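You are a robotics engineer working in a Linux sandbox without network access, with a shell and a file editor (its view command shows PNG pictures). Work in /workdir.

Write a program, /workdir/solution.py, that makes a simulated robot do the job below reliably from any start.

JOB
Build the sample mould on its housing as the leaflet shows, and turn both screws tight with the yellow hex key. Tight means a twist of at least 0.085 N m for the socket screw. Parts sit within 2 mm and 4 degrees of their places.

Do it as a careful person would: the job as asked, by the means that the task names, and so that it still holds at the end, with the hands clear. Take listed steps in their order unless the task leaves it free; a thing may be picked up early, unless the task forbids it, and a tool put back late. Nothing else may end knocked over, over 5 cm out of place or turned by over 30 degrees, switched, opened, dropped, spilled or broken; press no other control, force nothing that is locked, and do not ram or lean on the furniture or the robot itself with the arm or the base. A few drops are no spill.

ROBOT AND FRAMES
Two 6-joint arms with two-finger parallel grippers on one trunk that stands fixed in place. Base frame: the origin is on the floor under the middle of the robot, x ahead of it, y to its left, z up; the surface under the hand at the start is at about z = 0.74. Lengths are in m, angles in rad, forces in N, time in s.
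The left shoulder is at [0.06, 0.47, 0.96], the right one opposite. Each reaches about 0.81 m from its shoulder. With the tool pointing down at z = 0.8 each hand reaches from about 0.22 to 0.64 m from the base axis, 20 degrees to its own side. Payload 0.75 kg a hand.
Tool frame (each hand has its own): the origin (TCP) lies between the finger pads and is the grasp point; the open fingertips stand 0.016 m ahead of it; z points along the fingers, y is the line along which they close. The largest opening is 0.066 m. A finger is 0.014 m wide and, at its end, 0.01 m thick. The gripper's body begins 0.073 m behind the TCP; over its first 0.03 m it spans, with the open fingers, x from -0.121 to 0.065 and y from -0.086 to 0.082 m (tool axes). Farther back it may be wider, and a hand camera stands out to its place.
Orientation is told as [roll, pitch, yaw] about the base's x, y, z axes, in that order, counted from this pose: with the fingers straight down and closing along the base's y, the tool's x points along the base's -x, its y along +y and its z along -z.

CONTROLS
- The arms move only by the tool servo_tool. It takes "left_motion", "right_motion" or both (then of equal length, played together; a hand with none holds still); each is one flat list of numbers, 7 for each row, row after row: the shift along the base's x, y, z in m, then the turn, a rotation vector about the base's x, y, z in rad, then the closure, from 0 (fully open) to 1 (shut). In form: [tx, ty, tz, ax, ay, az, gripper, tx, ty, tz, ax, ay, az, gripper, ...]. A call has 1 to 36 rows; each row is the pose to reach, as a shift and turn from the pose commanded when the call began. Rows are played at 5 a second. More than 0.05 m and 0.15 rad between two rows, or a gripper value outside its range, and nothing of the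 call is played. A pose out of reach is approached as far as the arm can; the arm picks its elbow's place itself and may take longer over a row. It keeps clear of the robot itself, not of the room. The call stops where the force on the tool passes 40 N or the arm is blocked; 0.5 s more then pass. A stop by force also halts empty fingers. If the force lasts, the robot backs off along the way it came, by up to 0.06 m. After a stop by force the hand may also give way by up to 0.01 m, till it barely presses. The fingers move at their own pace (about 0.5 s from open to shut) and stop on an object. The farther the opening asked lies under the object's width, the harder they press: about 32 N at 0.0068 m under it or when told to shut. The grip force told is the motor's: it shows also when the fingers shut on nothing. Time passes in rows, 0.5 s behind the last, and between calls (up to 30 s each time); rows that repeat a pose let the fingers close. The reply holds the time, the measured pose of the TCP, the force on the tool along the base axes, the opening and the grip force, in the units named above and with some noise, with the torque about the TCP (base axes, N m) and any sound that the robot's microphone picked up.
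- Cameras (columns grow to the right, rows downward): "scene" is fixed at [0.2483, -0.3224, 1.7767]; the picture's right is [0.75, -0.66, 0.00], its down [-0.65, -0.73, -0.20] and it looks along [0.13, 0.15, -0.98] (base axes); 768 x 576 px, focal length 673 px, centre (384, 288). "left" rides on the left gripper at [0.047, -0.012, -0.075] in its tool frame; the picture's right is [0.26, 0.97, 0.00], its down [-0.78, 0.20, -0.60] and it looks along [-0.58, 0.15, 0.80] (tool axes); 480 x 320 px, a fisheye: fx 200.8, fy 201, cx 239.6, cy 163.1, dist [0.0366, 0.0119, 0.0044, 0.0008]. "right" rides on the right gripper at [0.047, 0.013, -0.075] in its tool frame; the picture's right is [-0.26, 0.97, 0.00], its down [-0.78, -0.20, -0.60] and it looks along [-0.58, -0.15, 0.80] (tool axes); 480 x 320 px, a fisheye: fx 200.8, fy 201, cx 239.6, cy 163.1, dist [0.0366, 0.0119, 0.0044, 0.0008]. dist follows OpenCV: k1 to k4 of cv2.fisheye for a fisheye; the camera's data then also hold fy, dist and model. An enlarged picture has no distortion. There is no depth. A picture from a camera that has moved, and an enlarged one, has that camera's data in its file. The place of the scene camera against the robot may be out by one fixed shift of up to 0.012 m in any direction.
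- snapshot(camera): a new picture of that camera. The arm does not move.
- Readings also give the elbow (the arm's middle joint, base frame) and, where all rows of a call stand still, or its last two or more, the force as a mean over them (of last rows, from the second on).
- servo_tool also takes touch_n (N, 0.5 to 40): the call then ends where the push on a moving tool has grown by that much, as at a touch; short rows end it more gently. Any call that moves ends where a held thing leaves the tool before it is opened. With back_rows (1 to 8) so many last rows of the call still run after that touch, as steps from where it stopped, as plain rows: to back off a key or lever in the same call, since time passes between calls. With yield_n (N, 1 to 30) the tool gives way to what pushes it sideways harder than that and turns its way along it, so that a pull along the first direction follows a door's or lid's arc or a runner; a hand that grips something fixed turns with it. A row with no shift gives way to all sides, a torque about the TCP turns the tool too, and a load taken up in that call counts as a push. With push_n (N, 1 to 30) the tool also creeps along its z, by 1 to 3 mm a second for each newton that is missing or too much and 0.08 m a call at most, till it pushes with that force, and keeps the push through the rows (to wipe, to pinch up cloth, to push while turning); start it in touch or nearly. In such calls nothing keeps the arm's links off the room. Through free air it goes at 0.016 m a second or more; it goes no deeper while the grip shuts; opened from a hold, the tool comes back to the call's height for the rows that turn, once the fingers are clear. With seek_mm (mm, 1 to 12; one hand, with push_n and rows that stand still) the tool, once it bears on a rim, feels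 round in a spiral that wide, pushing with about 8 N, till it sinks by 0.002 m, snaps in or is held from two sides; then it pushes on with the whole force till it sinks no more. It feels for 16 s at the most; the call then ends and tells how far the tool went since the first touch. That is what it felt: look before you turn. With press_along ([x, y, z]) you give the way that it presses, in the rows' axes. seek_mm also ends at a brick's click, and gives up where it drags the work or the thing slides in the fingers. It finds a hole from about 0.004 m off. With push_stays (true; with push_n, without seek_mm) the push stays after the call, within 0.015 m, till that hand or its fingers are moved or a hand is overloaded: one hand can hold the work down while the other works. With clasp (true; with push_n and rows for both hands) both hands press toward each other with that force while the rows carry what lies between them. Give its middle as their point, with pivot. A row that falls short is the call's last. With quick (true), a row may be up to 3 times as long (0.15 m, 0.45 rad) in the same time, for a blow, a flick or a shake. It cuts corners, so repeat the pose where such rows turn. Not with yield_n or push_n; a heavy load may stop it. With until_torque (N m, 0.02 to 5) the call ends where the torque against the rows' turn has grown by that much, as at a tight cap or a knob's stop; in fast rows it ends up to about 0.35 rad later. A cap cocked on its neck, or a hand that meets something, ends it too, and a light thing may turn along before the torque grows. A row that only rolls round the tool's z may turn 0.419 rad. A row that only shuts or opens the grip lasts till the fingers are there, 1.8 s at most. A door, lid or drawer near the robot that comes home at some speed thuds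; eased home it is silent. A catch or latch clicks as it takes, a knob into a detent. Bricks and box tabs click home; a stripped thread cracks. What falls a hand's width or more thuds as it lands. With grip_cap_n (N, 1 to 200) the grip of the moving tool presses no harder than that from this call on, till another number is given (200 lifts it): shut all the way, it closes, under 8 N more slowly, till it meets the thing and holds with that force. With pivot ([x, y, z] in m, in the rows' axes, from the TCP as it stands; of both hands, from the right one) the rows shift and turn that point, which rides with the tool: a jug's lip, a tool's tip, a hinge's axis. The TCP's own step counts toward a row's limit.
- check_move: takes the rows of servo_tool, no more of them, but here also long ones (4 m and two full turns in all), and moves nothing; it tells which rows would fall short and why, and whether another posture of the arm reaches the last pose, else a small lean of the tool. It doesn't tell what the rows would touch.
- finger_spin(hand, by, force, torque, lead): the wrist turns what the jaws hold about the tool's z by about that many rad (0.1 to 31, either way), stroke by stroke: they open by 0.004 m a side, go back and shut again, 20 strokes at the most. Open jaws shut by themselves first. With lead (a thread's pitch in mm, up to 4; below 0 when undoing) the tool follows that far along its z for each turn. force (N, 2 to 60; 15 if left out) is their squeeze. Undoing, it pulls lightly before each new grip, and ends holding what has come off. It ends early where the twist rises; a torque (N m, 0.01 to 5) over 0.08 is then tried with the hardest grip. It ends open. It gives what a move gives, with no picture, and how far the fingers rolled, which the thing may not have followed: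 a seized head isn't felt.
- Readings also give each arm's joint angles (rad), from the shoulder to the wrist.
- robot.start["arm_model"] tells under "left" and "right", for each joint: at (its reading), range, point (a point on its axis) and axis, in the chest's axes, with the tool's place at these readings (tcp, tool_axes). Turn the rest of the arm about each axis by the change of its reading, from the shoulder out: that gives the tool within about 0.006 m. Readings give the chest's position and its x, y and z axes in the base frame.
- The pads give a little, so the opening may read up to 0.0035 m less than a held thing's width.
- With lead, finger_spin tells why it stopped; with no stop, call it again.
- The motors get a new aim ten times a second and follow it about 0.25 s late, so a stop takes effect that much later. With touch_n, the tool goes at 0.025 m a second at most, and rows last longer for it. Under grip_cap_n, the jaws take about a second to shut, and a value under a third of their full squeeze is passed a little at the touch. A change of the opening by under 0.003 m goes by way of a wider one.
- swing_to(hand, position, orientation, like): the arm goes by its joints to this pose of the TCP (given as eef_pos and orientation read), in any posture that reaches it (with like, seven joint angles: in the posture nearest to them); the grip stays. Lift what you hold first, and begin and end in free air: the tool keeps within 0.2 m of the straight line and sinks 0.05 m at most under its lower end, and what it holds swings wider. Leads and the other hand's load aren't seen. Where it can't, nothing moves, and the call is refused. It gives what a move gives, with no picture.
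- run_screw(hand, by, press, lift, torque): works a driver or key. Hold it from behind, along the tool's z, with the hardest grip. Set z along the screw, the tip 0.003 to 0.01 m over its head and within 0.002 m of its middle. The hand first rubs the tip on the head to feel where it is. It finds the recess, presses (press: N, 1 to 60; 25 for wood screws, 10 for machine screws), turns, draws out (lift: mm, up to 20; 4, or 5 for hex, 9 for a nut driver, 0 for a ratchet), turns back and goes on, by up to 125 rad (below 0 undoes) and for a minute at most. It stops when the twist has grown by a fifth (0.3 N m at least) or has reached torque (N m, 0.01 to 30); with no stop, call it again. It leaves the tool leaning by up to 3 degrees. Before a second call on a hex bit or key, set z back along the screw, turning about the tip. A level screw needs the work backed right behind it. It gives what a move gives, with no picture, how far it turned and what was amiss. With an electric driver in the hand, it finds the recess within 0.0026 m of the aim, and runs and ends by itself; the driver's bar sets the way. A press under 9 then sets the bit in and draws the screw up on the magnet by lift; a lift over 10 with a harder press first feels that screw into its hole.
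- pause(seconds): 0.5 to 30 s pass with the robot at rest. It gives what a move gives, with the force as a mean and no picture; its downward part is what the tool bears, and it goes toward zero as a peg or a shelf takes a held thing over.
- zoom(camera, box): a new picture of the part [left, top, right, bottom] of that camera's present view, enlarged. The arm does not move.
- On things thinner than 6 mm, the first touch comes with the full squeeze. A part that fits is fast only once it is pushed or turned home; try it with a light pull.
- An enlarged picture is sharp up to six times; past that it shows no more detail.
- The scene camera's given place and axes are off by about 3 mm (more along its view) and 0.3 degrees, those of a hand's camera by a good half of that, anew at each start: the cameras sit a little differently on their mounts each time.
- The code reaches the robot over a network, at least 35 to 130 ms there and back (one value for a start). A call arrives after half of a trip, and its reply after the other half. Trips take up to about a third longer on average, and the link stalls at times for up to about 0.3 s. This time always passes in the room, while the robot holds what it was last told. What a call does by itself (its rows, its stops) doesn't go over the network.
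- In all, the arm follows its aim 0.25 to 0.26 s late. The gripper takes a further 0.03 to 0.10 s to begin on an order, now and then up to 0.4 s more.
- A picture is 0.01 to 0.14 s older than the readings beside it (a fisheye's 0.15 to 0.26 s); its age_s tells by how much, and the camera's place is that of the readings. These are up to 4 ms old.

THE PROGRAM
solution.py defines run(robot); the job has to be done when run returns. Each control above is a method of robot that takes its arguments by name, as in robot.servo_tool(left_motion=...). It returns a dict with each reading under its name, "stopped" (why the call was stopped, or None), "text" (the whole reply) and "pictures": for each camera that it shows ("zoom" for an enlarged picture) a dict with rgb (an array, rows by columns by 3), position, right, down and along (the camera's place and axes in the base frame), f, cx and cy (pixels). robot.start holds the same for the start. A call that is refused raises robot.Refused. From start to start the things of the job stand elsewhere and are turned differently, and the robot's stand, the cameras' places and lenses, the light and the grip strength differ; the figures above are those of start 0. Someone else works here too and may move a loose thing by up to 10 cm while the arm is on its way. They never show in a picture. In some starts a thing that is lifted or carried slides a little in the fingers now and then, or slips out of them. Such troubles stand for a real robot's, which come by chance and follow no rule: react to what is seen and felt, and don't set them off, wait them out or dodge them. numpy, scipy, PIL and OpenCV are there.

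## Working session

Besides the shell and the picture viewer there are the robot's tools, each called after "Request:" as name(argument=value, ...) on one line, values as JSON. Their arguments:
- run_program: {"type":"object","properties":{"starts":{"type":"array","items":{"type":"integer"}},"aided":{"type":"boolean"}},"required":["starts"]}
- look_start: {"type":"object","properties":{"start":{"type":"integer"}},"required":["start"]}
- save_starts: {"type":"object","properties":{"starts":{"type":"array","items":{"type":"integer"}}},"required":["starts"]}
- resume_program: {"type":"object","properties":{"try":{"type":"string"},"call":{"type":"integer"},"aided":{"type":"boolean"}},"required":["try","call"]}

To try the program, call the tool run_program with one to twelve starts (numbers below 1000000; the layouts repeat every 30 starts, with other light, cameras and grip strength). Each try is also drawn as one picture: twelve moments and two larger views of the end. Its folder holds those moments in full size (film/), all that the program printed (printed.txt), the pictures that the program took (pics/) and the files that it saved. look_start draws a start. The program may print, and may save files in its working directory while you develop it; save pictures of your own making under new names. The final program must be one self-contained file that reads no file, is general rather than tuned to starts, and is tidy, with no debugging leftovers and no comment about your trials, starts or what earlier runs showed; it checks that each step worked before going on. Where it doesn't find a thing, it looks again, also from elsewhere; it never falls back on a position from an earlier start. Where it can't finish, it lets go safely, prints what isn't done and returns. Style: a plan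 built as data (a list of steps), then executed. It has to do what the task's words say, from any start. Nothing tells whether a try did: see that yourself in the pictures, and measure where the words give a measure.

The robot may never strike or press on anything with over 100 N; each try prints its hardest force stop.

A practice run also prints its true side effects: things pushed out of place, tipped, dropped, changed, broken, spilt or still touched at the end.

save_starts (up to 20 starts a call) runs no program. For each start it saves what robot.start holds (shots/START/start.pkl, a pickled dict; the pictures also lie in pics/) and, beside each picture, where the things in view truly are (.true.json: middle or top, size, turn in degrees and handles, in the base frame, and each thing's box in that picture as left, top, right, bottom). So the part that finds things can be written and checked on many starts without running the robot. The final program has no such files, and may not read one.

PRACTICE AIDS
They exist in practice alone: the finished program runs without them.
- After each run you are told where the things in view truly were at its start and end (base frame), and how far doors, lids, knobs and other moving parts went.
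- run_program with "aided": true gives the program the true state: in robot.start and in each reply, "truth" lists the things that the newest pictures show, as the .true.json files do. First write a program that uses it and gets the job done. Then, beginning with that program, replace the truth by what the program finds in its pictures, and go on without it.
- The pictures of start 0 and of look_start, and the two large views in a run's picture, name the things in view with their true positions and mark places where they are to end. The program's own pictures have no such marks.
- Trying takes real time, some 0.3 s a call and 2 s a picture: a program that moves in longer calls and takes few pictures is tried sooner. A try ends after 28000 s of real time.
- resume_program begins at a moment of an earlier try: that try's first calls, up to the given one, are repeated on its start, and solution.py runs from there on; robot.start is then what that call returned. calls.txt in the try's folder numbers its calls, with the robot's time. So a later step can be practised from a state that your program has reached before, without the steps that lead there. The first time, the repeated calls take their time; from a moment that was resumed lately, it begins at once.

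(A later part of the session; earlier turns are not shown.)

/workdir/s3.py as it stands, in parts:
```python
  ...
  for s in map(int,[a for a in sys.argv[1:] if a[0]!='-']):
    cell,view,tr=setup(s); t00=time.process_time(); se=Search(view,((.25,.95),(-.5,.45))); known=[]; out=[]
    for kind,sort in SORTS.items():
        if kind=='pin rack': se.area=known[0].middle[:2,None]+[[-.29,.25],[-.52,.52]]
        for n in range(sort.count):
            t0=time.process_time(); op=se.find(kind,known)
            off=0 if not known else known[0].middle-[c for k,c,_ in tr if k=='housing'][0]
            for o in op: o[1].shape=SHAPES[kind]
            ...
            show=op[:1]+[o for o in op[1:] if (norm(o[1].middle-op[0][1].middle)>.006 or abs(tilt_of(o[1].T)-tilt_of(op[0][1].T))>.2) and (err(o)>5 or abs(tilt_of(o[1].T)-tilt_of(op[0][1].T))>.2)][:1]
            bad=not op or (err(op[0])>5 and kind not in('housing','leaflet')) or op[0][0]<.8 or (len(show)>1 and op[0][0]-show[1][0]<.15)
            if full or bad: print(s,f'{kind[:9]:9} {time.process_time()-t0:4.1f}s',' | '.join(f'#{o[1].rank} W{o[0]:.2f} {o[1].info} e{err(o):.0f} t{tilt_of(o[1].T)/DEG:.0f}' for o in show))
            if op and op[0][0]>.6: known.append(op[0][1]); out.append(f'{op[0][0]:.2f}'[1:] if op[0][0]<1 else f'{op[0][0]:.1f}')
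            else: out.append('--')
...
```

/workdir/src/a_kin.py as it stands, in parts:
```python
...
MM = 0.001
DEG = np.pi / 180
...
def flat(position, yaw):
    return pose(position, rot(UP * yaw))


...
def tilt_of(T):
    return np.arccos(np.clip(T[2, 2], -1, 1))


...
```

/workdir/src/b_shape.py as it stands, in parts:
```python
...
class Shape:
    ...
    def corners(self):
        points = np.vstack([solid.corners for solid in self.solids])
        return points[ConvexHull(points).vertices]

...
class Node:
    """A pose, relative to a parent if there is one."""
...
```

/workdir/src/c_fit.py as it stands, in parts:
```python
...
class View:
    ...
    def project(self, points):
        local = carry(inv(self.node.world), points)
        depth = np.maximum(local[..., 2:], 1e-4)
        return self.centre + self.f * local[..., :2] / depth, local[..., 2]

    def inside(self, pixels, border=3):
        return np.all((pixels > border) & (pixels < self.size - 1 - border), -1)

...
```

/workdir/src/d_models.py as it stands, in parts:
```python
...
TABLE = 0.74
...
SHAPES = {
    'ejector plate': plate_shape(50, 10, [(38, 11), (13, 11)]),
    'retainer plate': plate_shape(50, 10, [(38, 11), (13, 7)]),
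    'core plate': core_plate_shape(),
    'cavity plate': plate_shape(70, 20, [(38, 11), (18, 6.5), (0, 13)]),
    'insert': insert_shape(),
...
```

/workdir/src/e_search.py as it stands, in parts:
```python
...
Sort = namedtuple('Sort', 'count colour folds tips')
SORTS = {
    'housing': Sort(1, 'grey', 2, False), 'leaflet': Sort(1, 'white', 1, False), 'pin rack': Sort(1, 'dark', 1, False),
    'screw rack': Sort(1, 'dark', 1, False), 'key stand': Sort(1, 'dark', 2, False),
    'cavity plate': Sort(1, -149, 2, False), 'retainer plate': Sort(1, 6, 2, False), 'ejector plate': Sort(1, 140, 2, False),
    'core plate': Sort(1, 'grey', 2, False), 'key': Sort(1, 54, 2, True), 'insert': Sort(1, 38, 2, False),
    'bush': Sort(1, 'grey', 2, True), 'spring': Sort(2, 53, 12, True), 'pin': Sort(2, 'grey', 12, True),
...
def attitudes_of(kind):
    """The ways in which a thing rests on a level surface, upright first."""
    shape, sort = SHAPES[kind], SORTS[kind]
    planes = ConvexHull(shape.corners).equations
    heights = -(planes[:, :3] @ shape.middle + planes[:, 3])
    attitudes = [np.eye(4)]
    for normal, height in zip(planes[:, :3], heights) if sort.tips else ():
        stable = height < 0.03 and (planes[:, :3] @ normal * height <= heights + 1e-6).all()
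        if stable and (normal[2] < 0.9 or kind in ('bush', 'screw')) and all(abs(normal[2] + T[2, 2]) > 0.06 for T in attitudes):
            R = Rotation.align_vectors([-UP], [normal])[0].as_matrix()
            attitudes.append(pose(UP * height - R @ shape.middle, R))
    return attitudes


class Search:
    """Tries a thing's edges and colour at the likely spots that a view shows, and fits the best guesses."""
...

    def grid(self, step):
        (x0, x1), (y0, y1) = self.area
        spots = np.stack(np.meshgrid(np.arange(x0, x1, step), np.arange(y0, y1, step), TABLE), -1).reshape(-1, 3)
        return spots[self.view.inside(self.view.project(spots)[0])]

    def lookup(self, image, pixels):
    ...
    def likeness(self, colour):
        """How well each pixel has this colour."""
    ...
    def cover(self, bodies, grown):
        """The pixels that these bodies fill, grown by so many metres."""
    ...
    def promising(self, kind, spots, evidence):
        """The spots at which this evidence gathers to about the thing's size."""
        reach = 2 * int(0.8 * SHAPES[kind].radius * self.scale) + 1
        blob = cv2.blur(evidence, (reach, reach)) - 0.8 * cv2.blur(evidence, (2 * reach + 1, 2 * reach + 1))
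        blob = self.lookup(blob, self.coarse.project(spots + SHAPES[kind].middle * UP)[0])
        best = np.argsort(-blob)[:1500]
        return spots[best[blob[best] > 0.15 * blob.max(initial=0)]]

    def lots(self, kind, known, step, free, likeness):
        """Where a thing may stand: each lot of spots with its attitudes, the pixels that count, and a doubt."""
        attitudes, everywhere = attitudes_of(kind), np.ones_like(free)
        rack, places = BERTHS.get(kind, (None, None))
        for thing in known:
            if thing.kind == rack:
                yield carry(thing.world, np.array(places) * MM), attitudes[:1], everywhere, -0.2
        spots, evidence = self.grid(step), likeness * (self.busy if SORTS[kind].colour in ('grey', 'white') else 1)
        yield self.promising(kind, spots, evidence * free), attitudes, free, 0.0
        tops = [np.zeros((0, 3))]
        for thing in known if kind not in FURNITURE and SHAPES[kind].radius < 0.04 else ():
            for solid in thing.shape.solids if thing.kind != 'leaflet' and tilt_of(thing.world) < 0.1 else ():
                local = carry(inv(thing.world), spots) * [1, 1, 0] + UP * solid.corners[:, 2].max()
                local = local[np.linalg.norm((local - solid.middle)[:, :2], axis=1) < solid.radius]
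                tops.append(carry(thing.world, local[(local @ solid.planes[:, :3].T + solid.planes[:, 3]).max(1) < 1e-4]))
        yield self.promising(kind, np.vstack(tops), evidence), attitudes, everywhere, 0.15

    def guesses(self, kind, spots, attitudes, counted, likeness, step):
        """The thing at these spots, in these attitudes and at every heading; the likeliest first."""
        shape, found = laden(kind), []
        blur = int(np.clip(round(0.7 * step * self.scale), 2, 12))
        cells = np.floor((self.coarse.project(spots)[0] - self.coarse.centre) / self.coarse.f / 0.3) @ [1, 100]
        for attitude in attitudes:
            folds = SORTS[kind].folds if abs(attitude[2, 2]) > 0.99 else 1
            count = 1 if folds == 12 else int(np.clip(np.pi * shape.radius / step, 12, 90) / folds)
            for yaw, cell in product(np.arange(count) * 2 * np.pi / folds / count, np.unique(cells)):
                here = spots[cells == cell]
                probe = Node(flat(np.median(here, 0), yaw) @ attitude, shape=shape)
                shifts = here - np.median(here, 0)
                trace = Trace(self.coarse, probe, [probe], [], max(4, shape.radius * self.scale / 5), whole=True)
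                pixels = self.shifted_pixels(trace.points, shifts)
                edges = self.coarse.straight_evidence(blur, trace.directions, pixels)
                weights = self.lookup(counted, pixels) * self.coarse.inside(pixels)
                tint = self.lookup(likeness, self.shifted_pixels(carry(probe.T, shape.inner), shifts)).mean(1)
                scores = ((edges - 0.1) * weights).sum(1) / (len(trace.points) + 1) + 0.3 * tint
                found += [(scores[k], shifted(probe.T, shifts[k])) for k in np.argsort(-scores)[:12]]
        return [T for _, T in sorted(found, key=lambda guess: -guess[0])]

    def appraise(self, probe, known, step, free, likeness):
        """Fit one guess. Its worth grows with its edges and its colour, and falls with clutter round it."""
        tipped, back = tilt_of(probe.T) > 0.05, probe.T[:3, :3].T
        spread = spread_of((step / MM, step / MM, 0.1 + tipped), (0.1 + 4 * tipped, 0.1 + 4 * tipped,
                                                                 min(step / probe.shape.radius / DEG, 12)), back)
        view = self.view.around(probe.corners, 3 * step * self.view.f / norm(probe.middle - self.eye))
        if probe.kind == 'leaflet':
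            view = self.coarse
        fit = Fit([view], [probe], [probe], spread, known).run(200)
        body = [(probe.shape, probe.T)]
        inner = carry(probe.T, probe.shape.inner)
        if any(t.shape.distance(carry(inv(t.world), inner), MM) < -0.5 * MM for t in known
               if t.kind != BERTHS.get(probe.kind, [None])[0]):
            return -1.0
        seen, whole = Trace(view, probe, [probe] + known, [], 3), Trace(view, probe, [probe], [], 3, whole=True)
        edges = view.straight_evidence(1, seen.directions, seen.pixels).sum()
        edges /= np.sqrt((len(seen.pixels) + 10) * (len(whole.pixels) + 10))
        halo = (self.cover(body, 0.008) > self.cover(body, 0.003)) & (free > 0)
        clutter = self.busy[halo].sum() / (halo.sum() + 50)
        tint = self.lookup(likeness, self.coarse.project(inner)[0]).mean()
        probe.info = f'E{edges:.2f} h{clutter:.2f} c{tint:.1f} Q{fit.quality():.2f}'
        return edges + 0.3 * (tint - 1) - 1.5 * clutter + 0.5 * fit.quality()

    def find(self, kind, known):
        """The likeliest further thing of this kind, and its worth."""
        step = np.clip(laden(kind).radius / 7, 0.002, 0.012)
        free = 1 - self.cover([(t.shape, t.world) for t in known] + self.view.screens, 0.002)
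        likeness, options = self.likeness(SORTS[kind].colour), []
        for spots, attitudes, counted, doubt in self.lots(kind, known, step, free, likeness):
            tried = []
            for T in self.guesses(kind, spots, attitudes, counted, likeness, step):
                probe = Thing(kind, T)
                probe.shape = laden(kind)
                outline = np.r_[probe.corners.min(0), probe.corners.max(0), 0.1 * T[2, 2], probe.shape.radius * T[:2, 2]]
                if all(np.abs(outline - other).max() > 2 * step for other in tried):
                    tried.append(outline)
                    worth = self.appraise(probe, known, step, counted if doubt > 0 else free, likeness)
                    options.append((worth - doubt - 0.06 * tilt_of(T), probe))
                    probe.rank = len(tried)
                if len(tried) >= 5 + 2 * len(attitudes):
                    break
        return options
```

View /workdir/v/a.png

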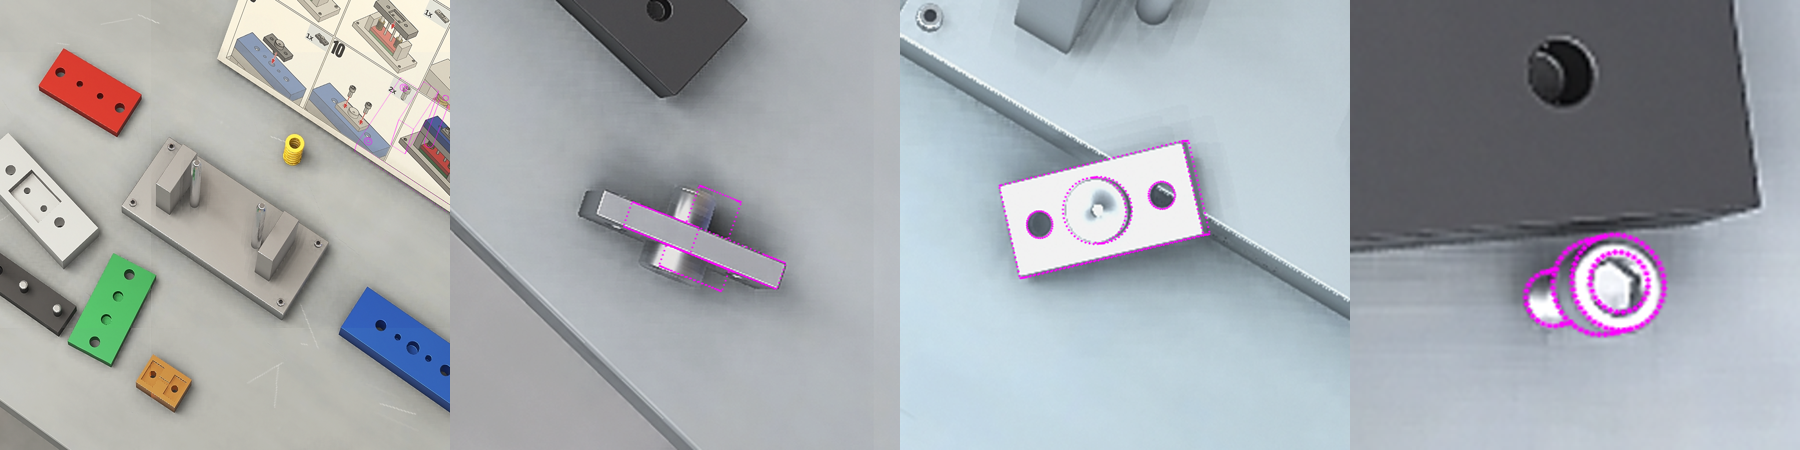

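```bash
cd /workdir && python3 - <<'E'
p='src/e_search.py'; s=open(p).read()
s=s.replace("'housing': Sort(1, 'grey', 2, False), 'leaflet': Sort(1, 'white', 1, False),","'leaflet': Sort(1, 'white', 1, False), 'housing': Sort(1, 'grey', 2, False),")
s=s.replace("stable = height < 0.03 and","stable = height < 0.022 and")
s=s.replace('''        return spots[self.view.inside(self.view.project(spots)[0])]
''','''        pixels, depths = self.view.project(spots)
        return spots[self.view.inside(pixels, -margin * self.view.f / np.maximum(depths, 0.1)[:, None]) & (depths > 0.05)]
''').replace("def grid(self, step):","def grid(self, step, margin=0.0):")
s=s.replace("spots, evidence = self.grid(step), likeness","spots, evidence = self.grid(step, SHAPES[kind].radius / 2), likeness")
s=s.replace('''        reach = 2 * int(0.8''','''        if SHAPES[kind].radius > 0.1:
            return spots
        reach = 2 * int(0.8''')
s=s.replace("yield self.promising(kind, np.vstack(tops), evidence), attitudes, everywhere, 0.15","yield self.promising(kind, np.vstack(tops), evidence), attitudes, everywhere, 0.1 if coloured else 0.35")
s=s.replace("        spots, evidence = self.grid(step, SHAPES[kind].radius / 2), likeness * (self.busy if SORTS[kind].colour in ('grey', 'white') else 1)\n",
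"        coloured = SORTS[kind].colour != 'grey'\n        spots, evidence = self.grid(step, SHAPES[kind].radius / 2), likeness * (1 if coloured else self.busy)\n")
s=s.replace("                probe = Node(flat(np.median(here, 0), yaw) @ attitude, shape=shape)\n","                probe = Node(flat(np.median(here, 0), yaw) @ attitude, shape=shape)\n                if kind == 'leaflet' and probe.T[0, 1] < 0.7:\n                    continue\n")
s=s.replace('''        clutter = self.busy[halo].sum() / (halo.sum() + 50)
''','''        clutter = 1.5 * self.busy[halo].sum() / (halo.sum() + 50)
        if not isinstance(SORTS[probe.kind].colour, str):
            rim = (self.cover(body, 0.005) > self.cover(body, 0.001)) & (free > 0)
            clutter += likeness[rim].sum() / (rim.sum() + 50)
''').replace("- 1.5 * clutter","- clutter")
s=s.replace("MM) < -0.5 * MM for t in known","MM) < -2 * MM for t in known")
open(p,'w').write(s)
p='s3.py'; s=open(p).read()
s=s.replace("known[0].middle","known[1].middle").replace("off=0 if not known else","off=0 if len(known)<2 else").replace("Search(view,((.25,.95),(-.5,.45)))","Search(view,((.3,1.),(-.5,.45)))")
open(p,'w').write(s)
E
OMP_NUM_THREADS=1 python3 s3.py 34 67 132 195 226 > /tmp/a.txt & OMP_NUM_THREADS=1 python3 s3.py 163 258 30 92 134; wait; cat /tmp/a.txt
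```

```text
163 pin rack   2.8s #2 W0.55 E0.48 h0.21 c1.0 Q0.56 e2 t0 | #3 W0.44 E0.38 h0.16 c1.0 Q0.43 e425 t0
163 spring     3.4s #1 W0.96 E0.88 h0.19 c1.0 Q0.76 e6 t0 | #3 W0.51 E0.54 h0.20 c1.0 Q0.72 e6 t101
163 pin        2.8s #3 W0.73 E0.61 h0.13 c1.0 Q0.70 e4 t85 | #9 W0.68 E0.55 h0.18 c1.0 Q0.62 e2 t0
163 pin        2.9s #5 W0.75 E0.53 h0.06 c1.0 Q0.76 e41 t87 | #3 W0.30 E0.43 h0.30 c1.0 Q0.54 e226 t90
163 screw      3.6s #1 W0.86 E0.70 h0.15 c1.0 Q0.62 e2 t0 | #4 W0.79 E0.60 h0.03 c1.0 Q0.43 e291 t0
163 56s 1.0 .96 -- .97 .82 1.2 1.1 .94 1.1 .82 .83 .98 1.2 .96 .73 .75 .97 .86
258 59s 1.0 .99 1.0 .91 .91 1.1 1.0 1.2 1.1 .97 1.0 .97 1.2 1.0 1.1 1.1 .92 .85
30 bush       9.1s #8 W1.08 E0.85 h0.11 c1.0 Q0.70 e4 t0 | #12 W0.97 E0.78 h0.11 c1.0 Q0.66 e3 t20
30 43s .89 .94 1.1 1.1 1.0 1.2 1.2 1.1 1.2 1.1 1.1 1.1 1.2 1.1 1.1 1.1 1.0 .00
92 bush       7.0s #8 W1.06 E0.89 h0.18 c1.0 Q0.71 e0 t0 | #2 W0.95 E0.84 h0.18 c1.0 Q0.63 e2 t15
92 38s 1.1 .99 1.0 .96 .92 1.2 1.1 1.1 1.2 1.0 1.1 1.1 1.1 1.1 1.1 1.1 1.0 .91
134 screw rac  1.4s #1 W0.77 E0.61 h0.18 c1.0 Q0.67 e2 t0 | #2 W0.37 E0.36 h0.23 c1.0 Q0.47 e24 t0
134 bush       8.4s #1 W1.05 E0.88 h0.17 c1.0 Q0.68 e1 t0 | #3 W0.98 E0.84 h0.17 c1.0 Q0.68 e1 t12
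134 spring     1.4s #2 W1.03 E0.88 h0.28 c1.0 Q0.87 e1 t0 | #1 W1.00 E0.88 h0.15 c1.0 Q0.74 e9 t0
134 pin        2.1s #1 W0.78 E0.46 h0.16 c1.0 Q0.58 e1 t0 | #9 W0.58 E0.50 h0.18 c1.0 Q0.51 e150 t0
134 pin        2.1s #1 W0.78 E0.45 h0.16 c1.0 Q0.57 e1 t0 | #9 W0.58 E0.50 h0.18 c1.0 Q0.51 e150 t0
134 39s .96 .94 1.0 .77 .86 1.2 1.1 1.1 1.0 .00 1.1 1.0 1.1 1.0 .78 .78 .94 .93
34 key stand  1.4s #1 W0.76 E0.66 h0.04 c0.5 Q0.57 e4 t0 | #3 W0.51 E0.39 h0.09 c1.0 Q0.42 e236 t0
34 key        2.2s #1 W0.92 E0.55 h0.11 c1.0 Q0.56 e5 t0 | #8 W0.64 E0.39 h0.05 c1.0 Q0.75 e66 t68
34 screw      3.2s #1 W1.07 E0.85 h0.07 c1.0 Q0.57 e2 t0 | #3 W0.95 E0.87 h0.07 c1.0 Q0.68 e2 t176
34 screw      3.4s #1 W1.04 E0.81 h0.05 c1.0 Q0.58 e3 t0 | #2 W0.91 E0.84 h0.06 c1.0 Q0.65 e2 t171
34 59s 1.1 .93 .96 .82 .76 .98 1.1 1.0 1.1 .92 1.1 .95 1.2 1.1 1.2 1.2 1.1 1.0
67 59s 1.1 1.0 1.1 1.1 1.0 1.1 1.2 1.1 1.1 1.0 1.2 .84 1.2 1.2 1.1 1.1 1.0 .99
132 pin rack   2.8s #1 W0.78 E0.66 h0.19 c1.0 Q0.61 e1 t0 | #6 W0.43 E0.32 h0.04 c0.9 Q0.39 e438 t0
132 screw rac  1.5s #1 W0.79 E0.76 h0.27 c1.0 Q0.61 e3 t0 | #6 W0.67 E0.42 h0.05 c1.0 Q0.61 e357 t0
132 spring     1.3s #1 W1.00 E0.86 h0.15 c1.0 Q0.77 e7 t0 | #5 W0.87 E0.78 h0.16 c1.0 Q0.70 e1 t91
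132 pin        2.0s #2 W0.79 E0.80 h0.04 c1.0 Q0.76 e2 t0 | #5 W0.72 E0.44 h0.07 c1.0 Q0.68 e205 t0
132 pin        2.0s #2 W0.79 E0.80 h0.04 c1.0 Q0.75 e2 t0 | #5 W0.72 E0.44 h0.07 c1.0 Q0.68 e205 t0
132 screw      2.6s #1 W0.89 E0.81 h0.21 c1.0 Q0.60 e2 t0 | #5 W0.76 E0.83 h0.21 c1.0 Q0.66 e1 t171
132 42s .98 .98 .78 .79 1.0 1.1 1.2 1.2 1.2 1.1 1.1 1.1 1.2 1.0 .79 .79 .94 .89
195 key        1.6s #1 W1.07 E0.67 h0.10 c1.0 Q0.60 e5 t0 | #5 W0.43 E0.36 h0.06 c1.0 Q0.40 e63 t66
195 40s 1.1 .84 1.0 .87 .93 1.0 .00 1.0 1.1 1.1 1.1 1.1 1.2 .91 .95 .95 1.0 1.0
226 spring     1.5s #1 W1.03 E0.88 h0.17 c1.0 Q0.83 e8 t0 | #1 W0.76 E0.76 h0.27 c1.0 Q0.74 e0 t90
226 37s 1.1 1.1 1.1 1.1 1.0 1.2 1.1 1.1 1.2 .97 1.1 1.1 1.1 1.0 1.1 1.1 .96 .95
```

```bash
cd /workdir && python3 - <<'E'
p='src/e_search.py'; s=open(p).read()
s=s.replace("for solid in thing.shape.solids if thing.kind != 'leaflet' and tilt_of(thing.world) < 0.1 else ():","for solid in thing.shape.solids if 0.05 < thing.shape.radius < 0.2 and thing.kind != 'key' else ():")
s=s.replace("outline = np.r_[probe.corners.min(0), probe.corners.max(0), 0.1 * T[2, 2], probe.shape.radius * T[:2, 2]]",
 "facing = T[:2, 0] if SORTS[kind].folds == 1 else T[:2, 2]\n                outline = np.r_[probe.corners.min(0), probe.corners.max(0), 0.1 * T[2, 2], probe.shape.radius * facing]")
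open(p,'w').write(s)
p='s3.py'; s=open(p).read()
s=s.replace("t{tilt_of(o[1].T)/DEG:.0f}'","t{tilt_of(o[1].T)/DEG:.0f} z{(o[1].corners[:,2].min()-TABLE)*1e3:.0f}'").replace("f'{op[0][0]:.2f}'[1:] if op[0][0]<1","f'{op[0][0]:.2f}'[1:] if op[0][0]<.995")
s=s.replace("op[0][0]<.8 or","op[0][0]<.8 or (kind not in('pin','key') and op[0][1].corners[:,2].min()>TABLE+.004) or")
open(p,'w').write(s)
E
OMP_NUM_THREADS=1 python3 s3.py 132 195 226 98 > /tmp/a.txt & OMP_NUM_THREADS=1 python3 s3.py 163 258 134; wait; cat /tmp/a.txt
```

```text
163 spring     3.5s #1 W0.96 E0.88 h0.19 c1.0 Q0.76 e6 t0 z10 | #3 W0.51 E0.54 h0.20 c1.0 Q0.72 e6 t101 z5
163 67s 1.0 .96 1.0 .97 .82 1.2 1.1 .94 1.1 .82 .83 .98 1.2 .96 .98 1.1 .97 .86
258 48s 1.0 .99 1.0 .91 .91 1.1 1.0 1.2 1.1 .97 1.0 .97 1.2 1.0 1.1 1.1 .92 .85
134 screw rac  2.3s #1 W0.77 E0.61 h0.18 c1.0 Q0.67 e2 t0 z-0 | #7 W0.20 E0.33 h0.21 c0.5 Q0.45 e59 t0 z-0
134 bush      11.5s #1 W1.05 E0.88 h0.17 c1.0 Q0.68 e1 t0 z-0 | #3 W0.98 E0.84 h0.17 c1.0 Q0.68 e1 t12 z-0
134 pin        2.7s #1 W0.79 E0.45 h0.15 c1.0 Q0.58 e1 t0 z4 | #9 W0.58 E0.50 h0.18 c1.0 Q0.51 e150 t0 z-0
134 pin        2.6s #1 W0.79 E0.45 h0.15 c1.0 Q0.58 e1 t0 z4 | #9 W0.58 E0.50 h0.18 c1.0 Q0.51 e150 t0 z-0
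134 55s .96 .94 1.0 .77 .86 1.2 1.1 1.1 1.0 1.0 1.1 1.0 1.1 1.0 .79 .79 .94 .93
132 screw rac  2.3s #1 W0.79 E0.76 h0.27 c1.0 Q0.61 e3 t0 z-0 | #7 W0.56 E0.38 h0.05 c0.9 Q0.48 e489 t0 z-0
132 pin        3.8s #2 W0.87 E0.35 h0.00 c1.0 Q0.63 e1 t0 z4 | #5 W0.72 E0.44 h0.07 c1.0 Q0.68 e205 t0 z-0
132 pin        3.8s #2 W0.87 E0.35 h0.00 c1.0 Q0.63 e1 t0 z4 | #5 W0.72 E0.44 h0.07 c1.0 Q0.68 e205 t0 z-0
132 screw      2.8s #1 W0.89 E0.81 h0.21 c1.0 Q0.60 e2 t0 z-0 | #5 W0.76 E0.83 h0.21 c1.0 Q0.66 e1 t171 z-1
132 68s .98 .98 1.1 .79 1.0 1.1 1.2 1.2 1.2 1.1 1.1 1.1 1.2 .87 .87 .87 .94 .89
195 key        2.6s #1 W1.07 E0.67 h0.10 c1.0 Q0.60 e5 t0 z4 | #5 W0.43 E0.36 h0.06 c1.0 Q0.40 e63 t66 z-0
195 spring     1.5s #1 W0.91 E0.89 h0.33 c1.0 Q0.89 e3 t0 z10 | #3 W0.20 E0.48 h0.29 c0.9 Q0.46 e4 t88 z10
195 56s 1.1 .84 1.0 .87 .93 1.0 1.0 1.0 1.1 1.1 1.1 1.1 1.2 .91 .95 .95 1.0 1.0
226 spring     2.2s #1 W0.76 E0.76 h0.27 c1.0 Q0.74 e0 t90 z-1 | #9 W0.26 E0.59 h0.18 c0.0 Q0.68 e128 t83 z13
226 60s 1.1 1.1 1.1 1.1 1.0 1.2 1.1 1.1 1.2 .97 1.1 1.1 1.1 .76 1.1 1.1 .96 .95
98 leaflet    3.3s #3 W0.67 E0.50 h0.07 c0.5 Q0.76 e999 t0 z-0 | #7 W0.25 E0.27 h0.05 c0.6 Q0.32 e999 t0 z-1
98 housing    6.2s #7 W0.10 E0.08 h0.08 c1.0 Q0.22 e282 t0 z-0 | #2 W0.07 E0.06 h0.08 c1.0 Q0.19 e203 t0 z-0Traceback (most recent call last):
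  File "/workdir/s3.py", line 18, in <module>
    if kind=='pin rack': se.area=known[1].middle[:2,None]+[[-.29,.25],[-.52,.52]]
                                 ~~~~~^^^
IndexError: list index out of range
```

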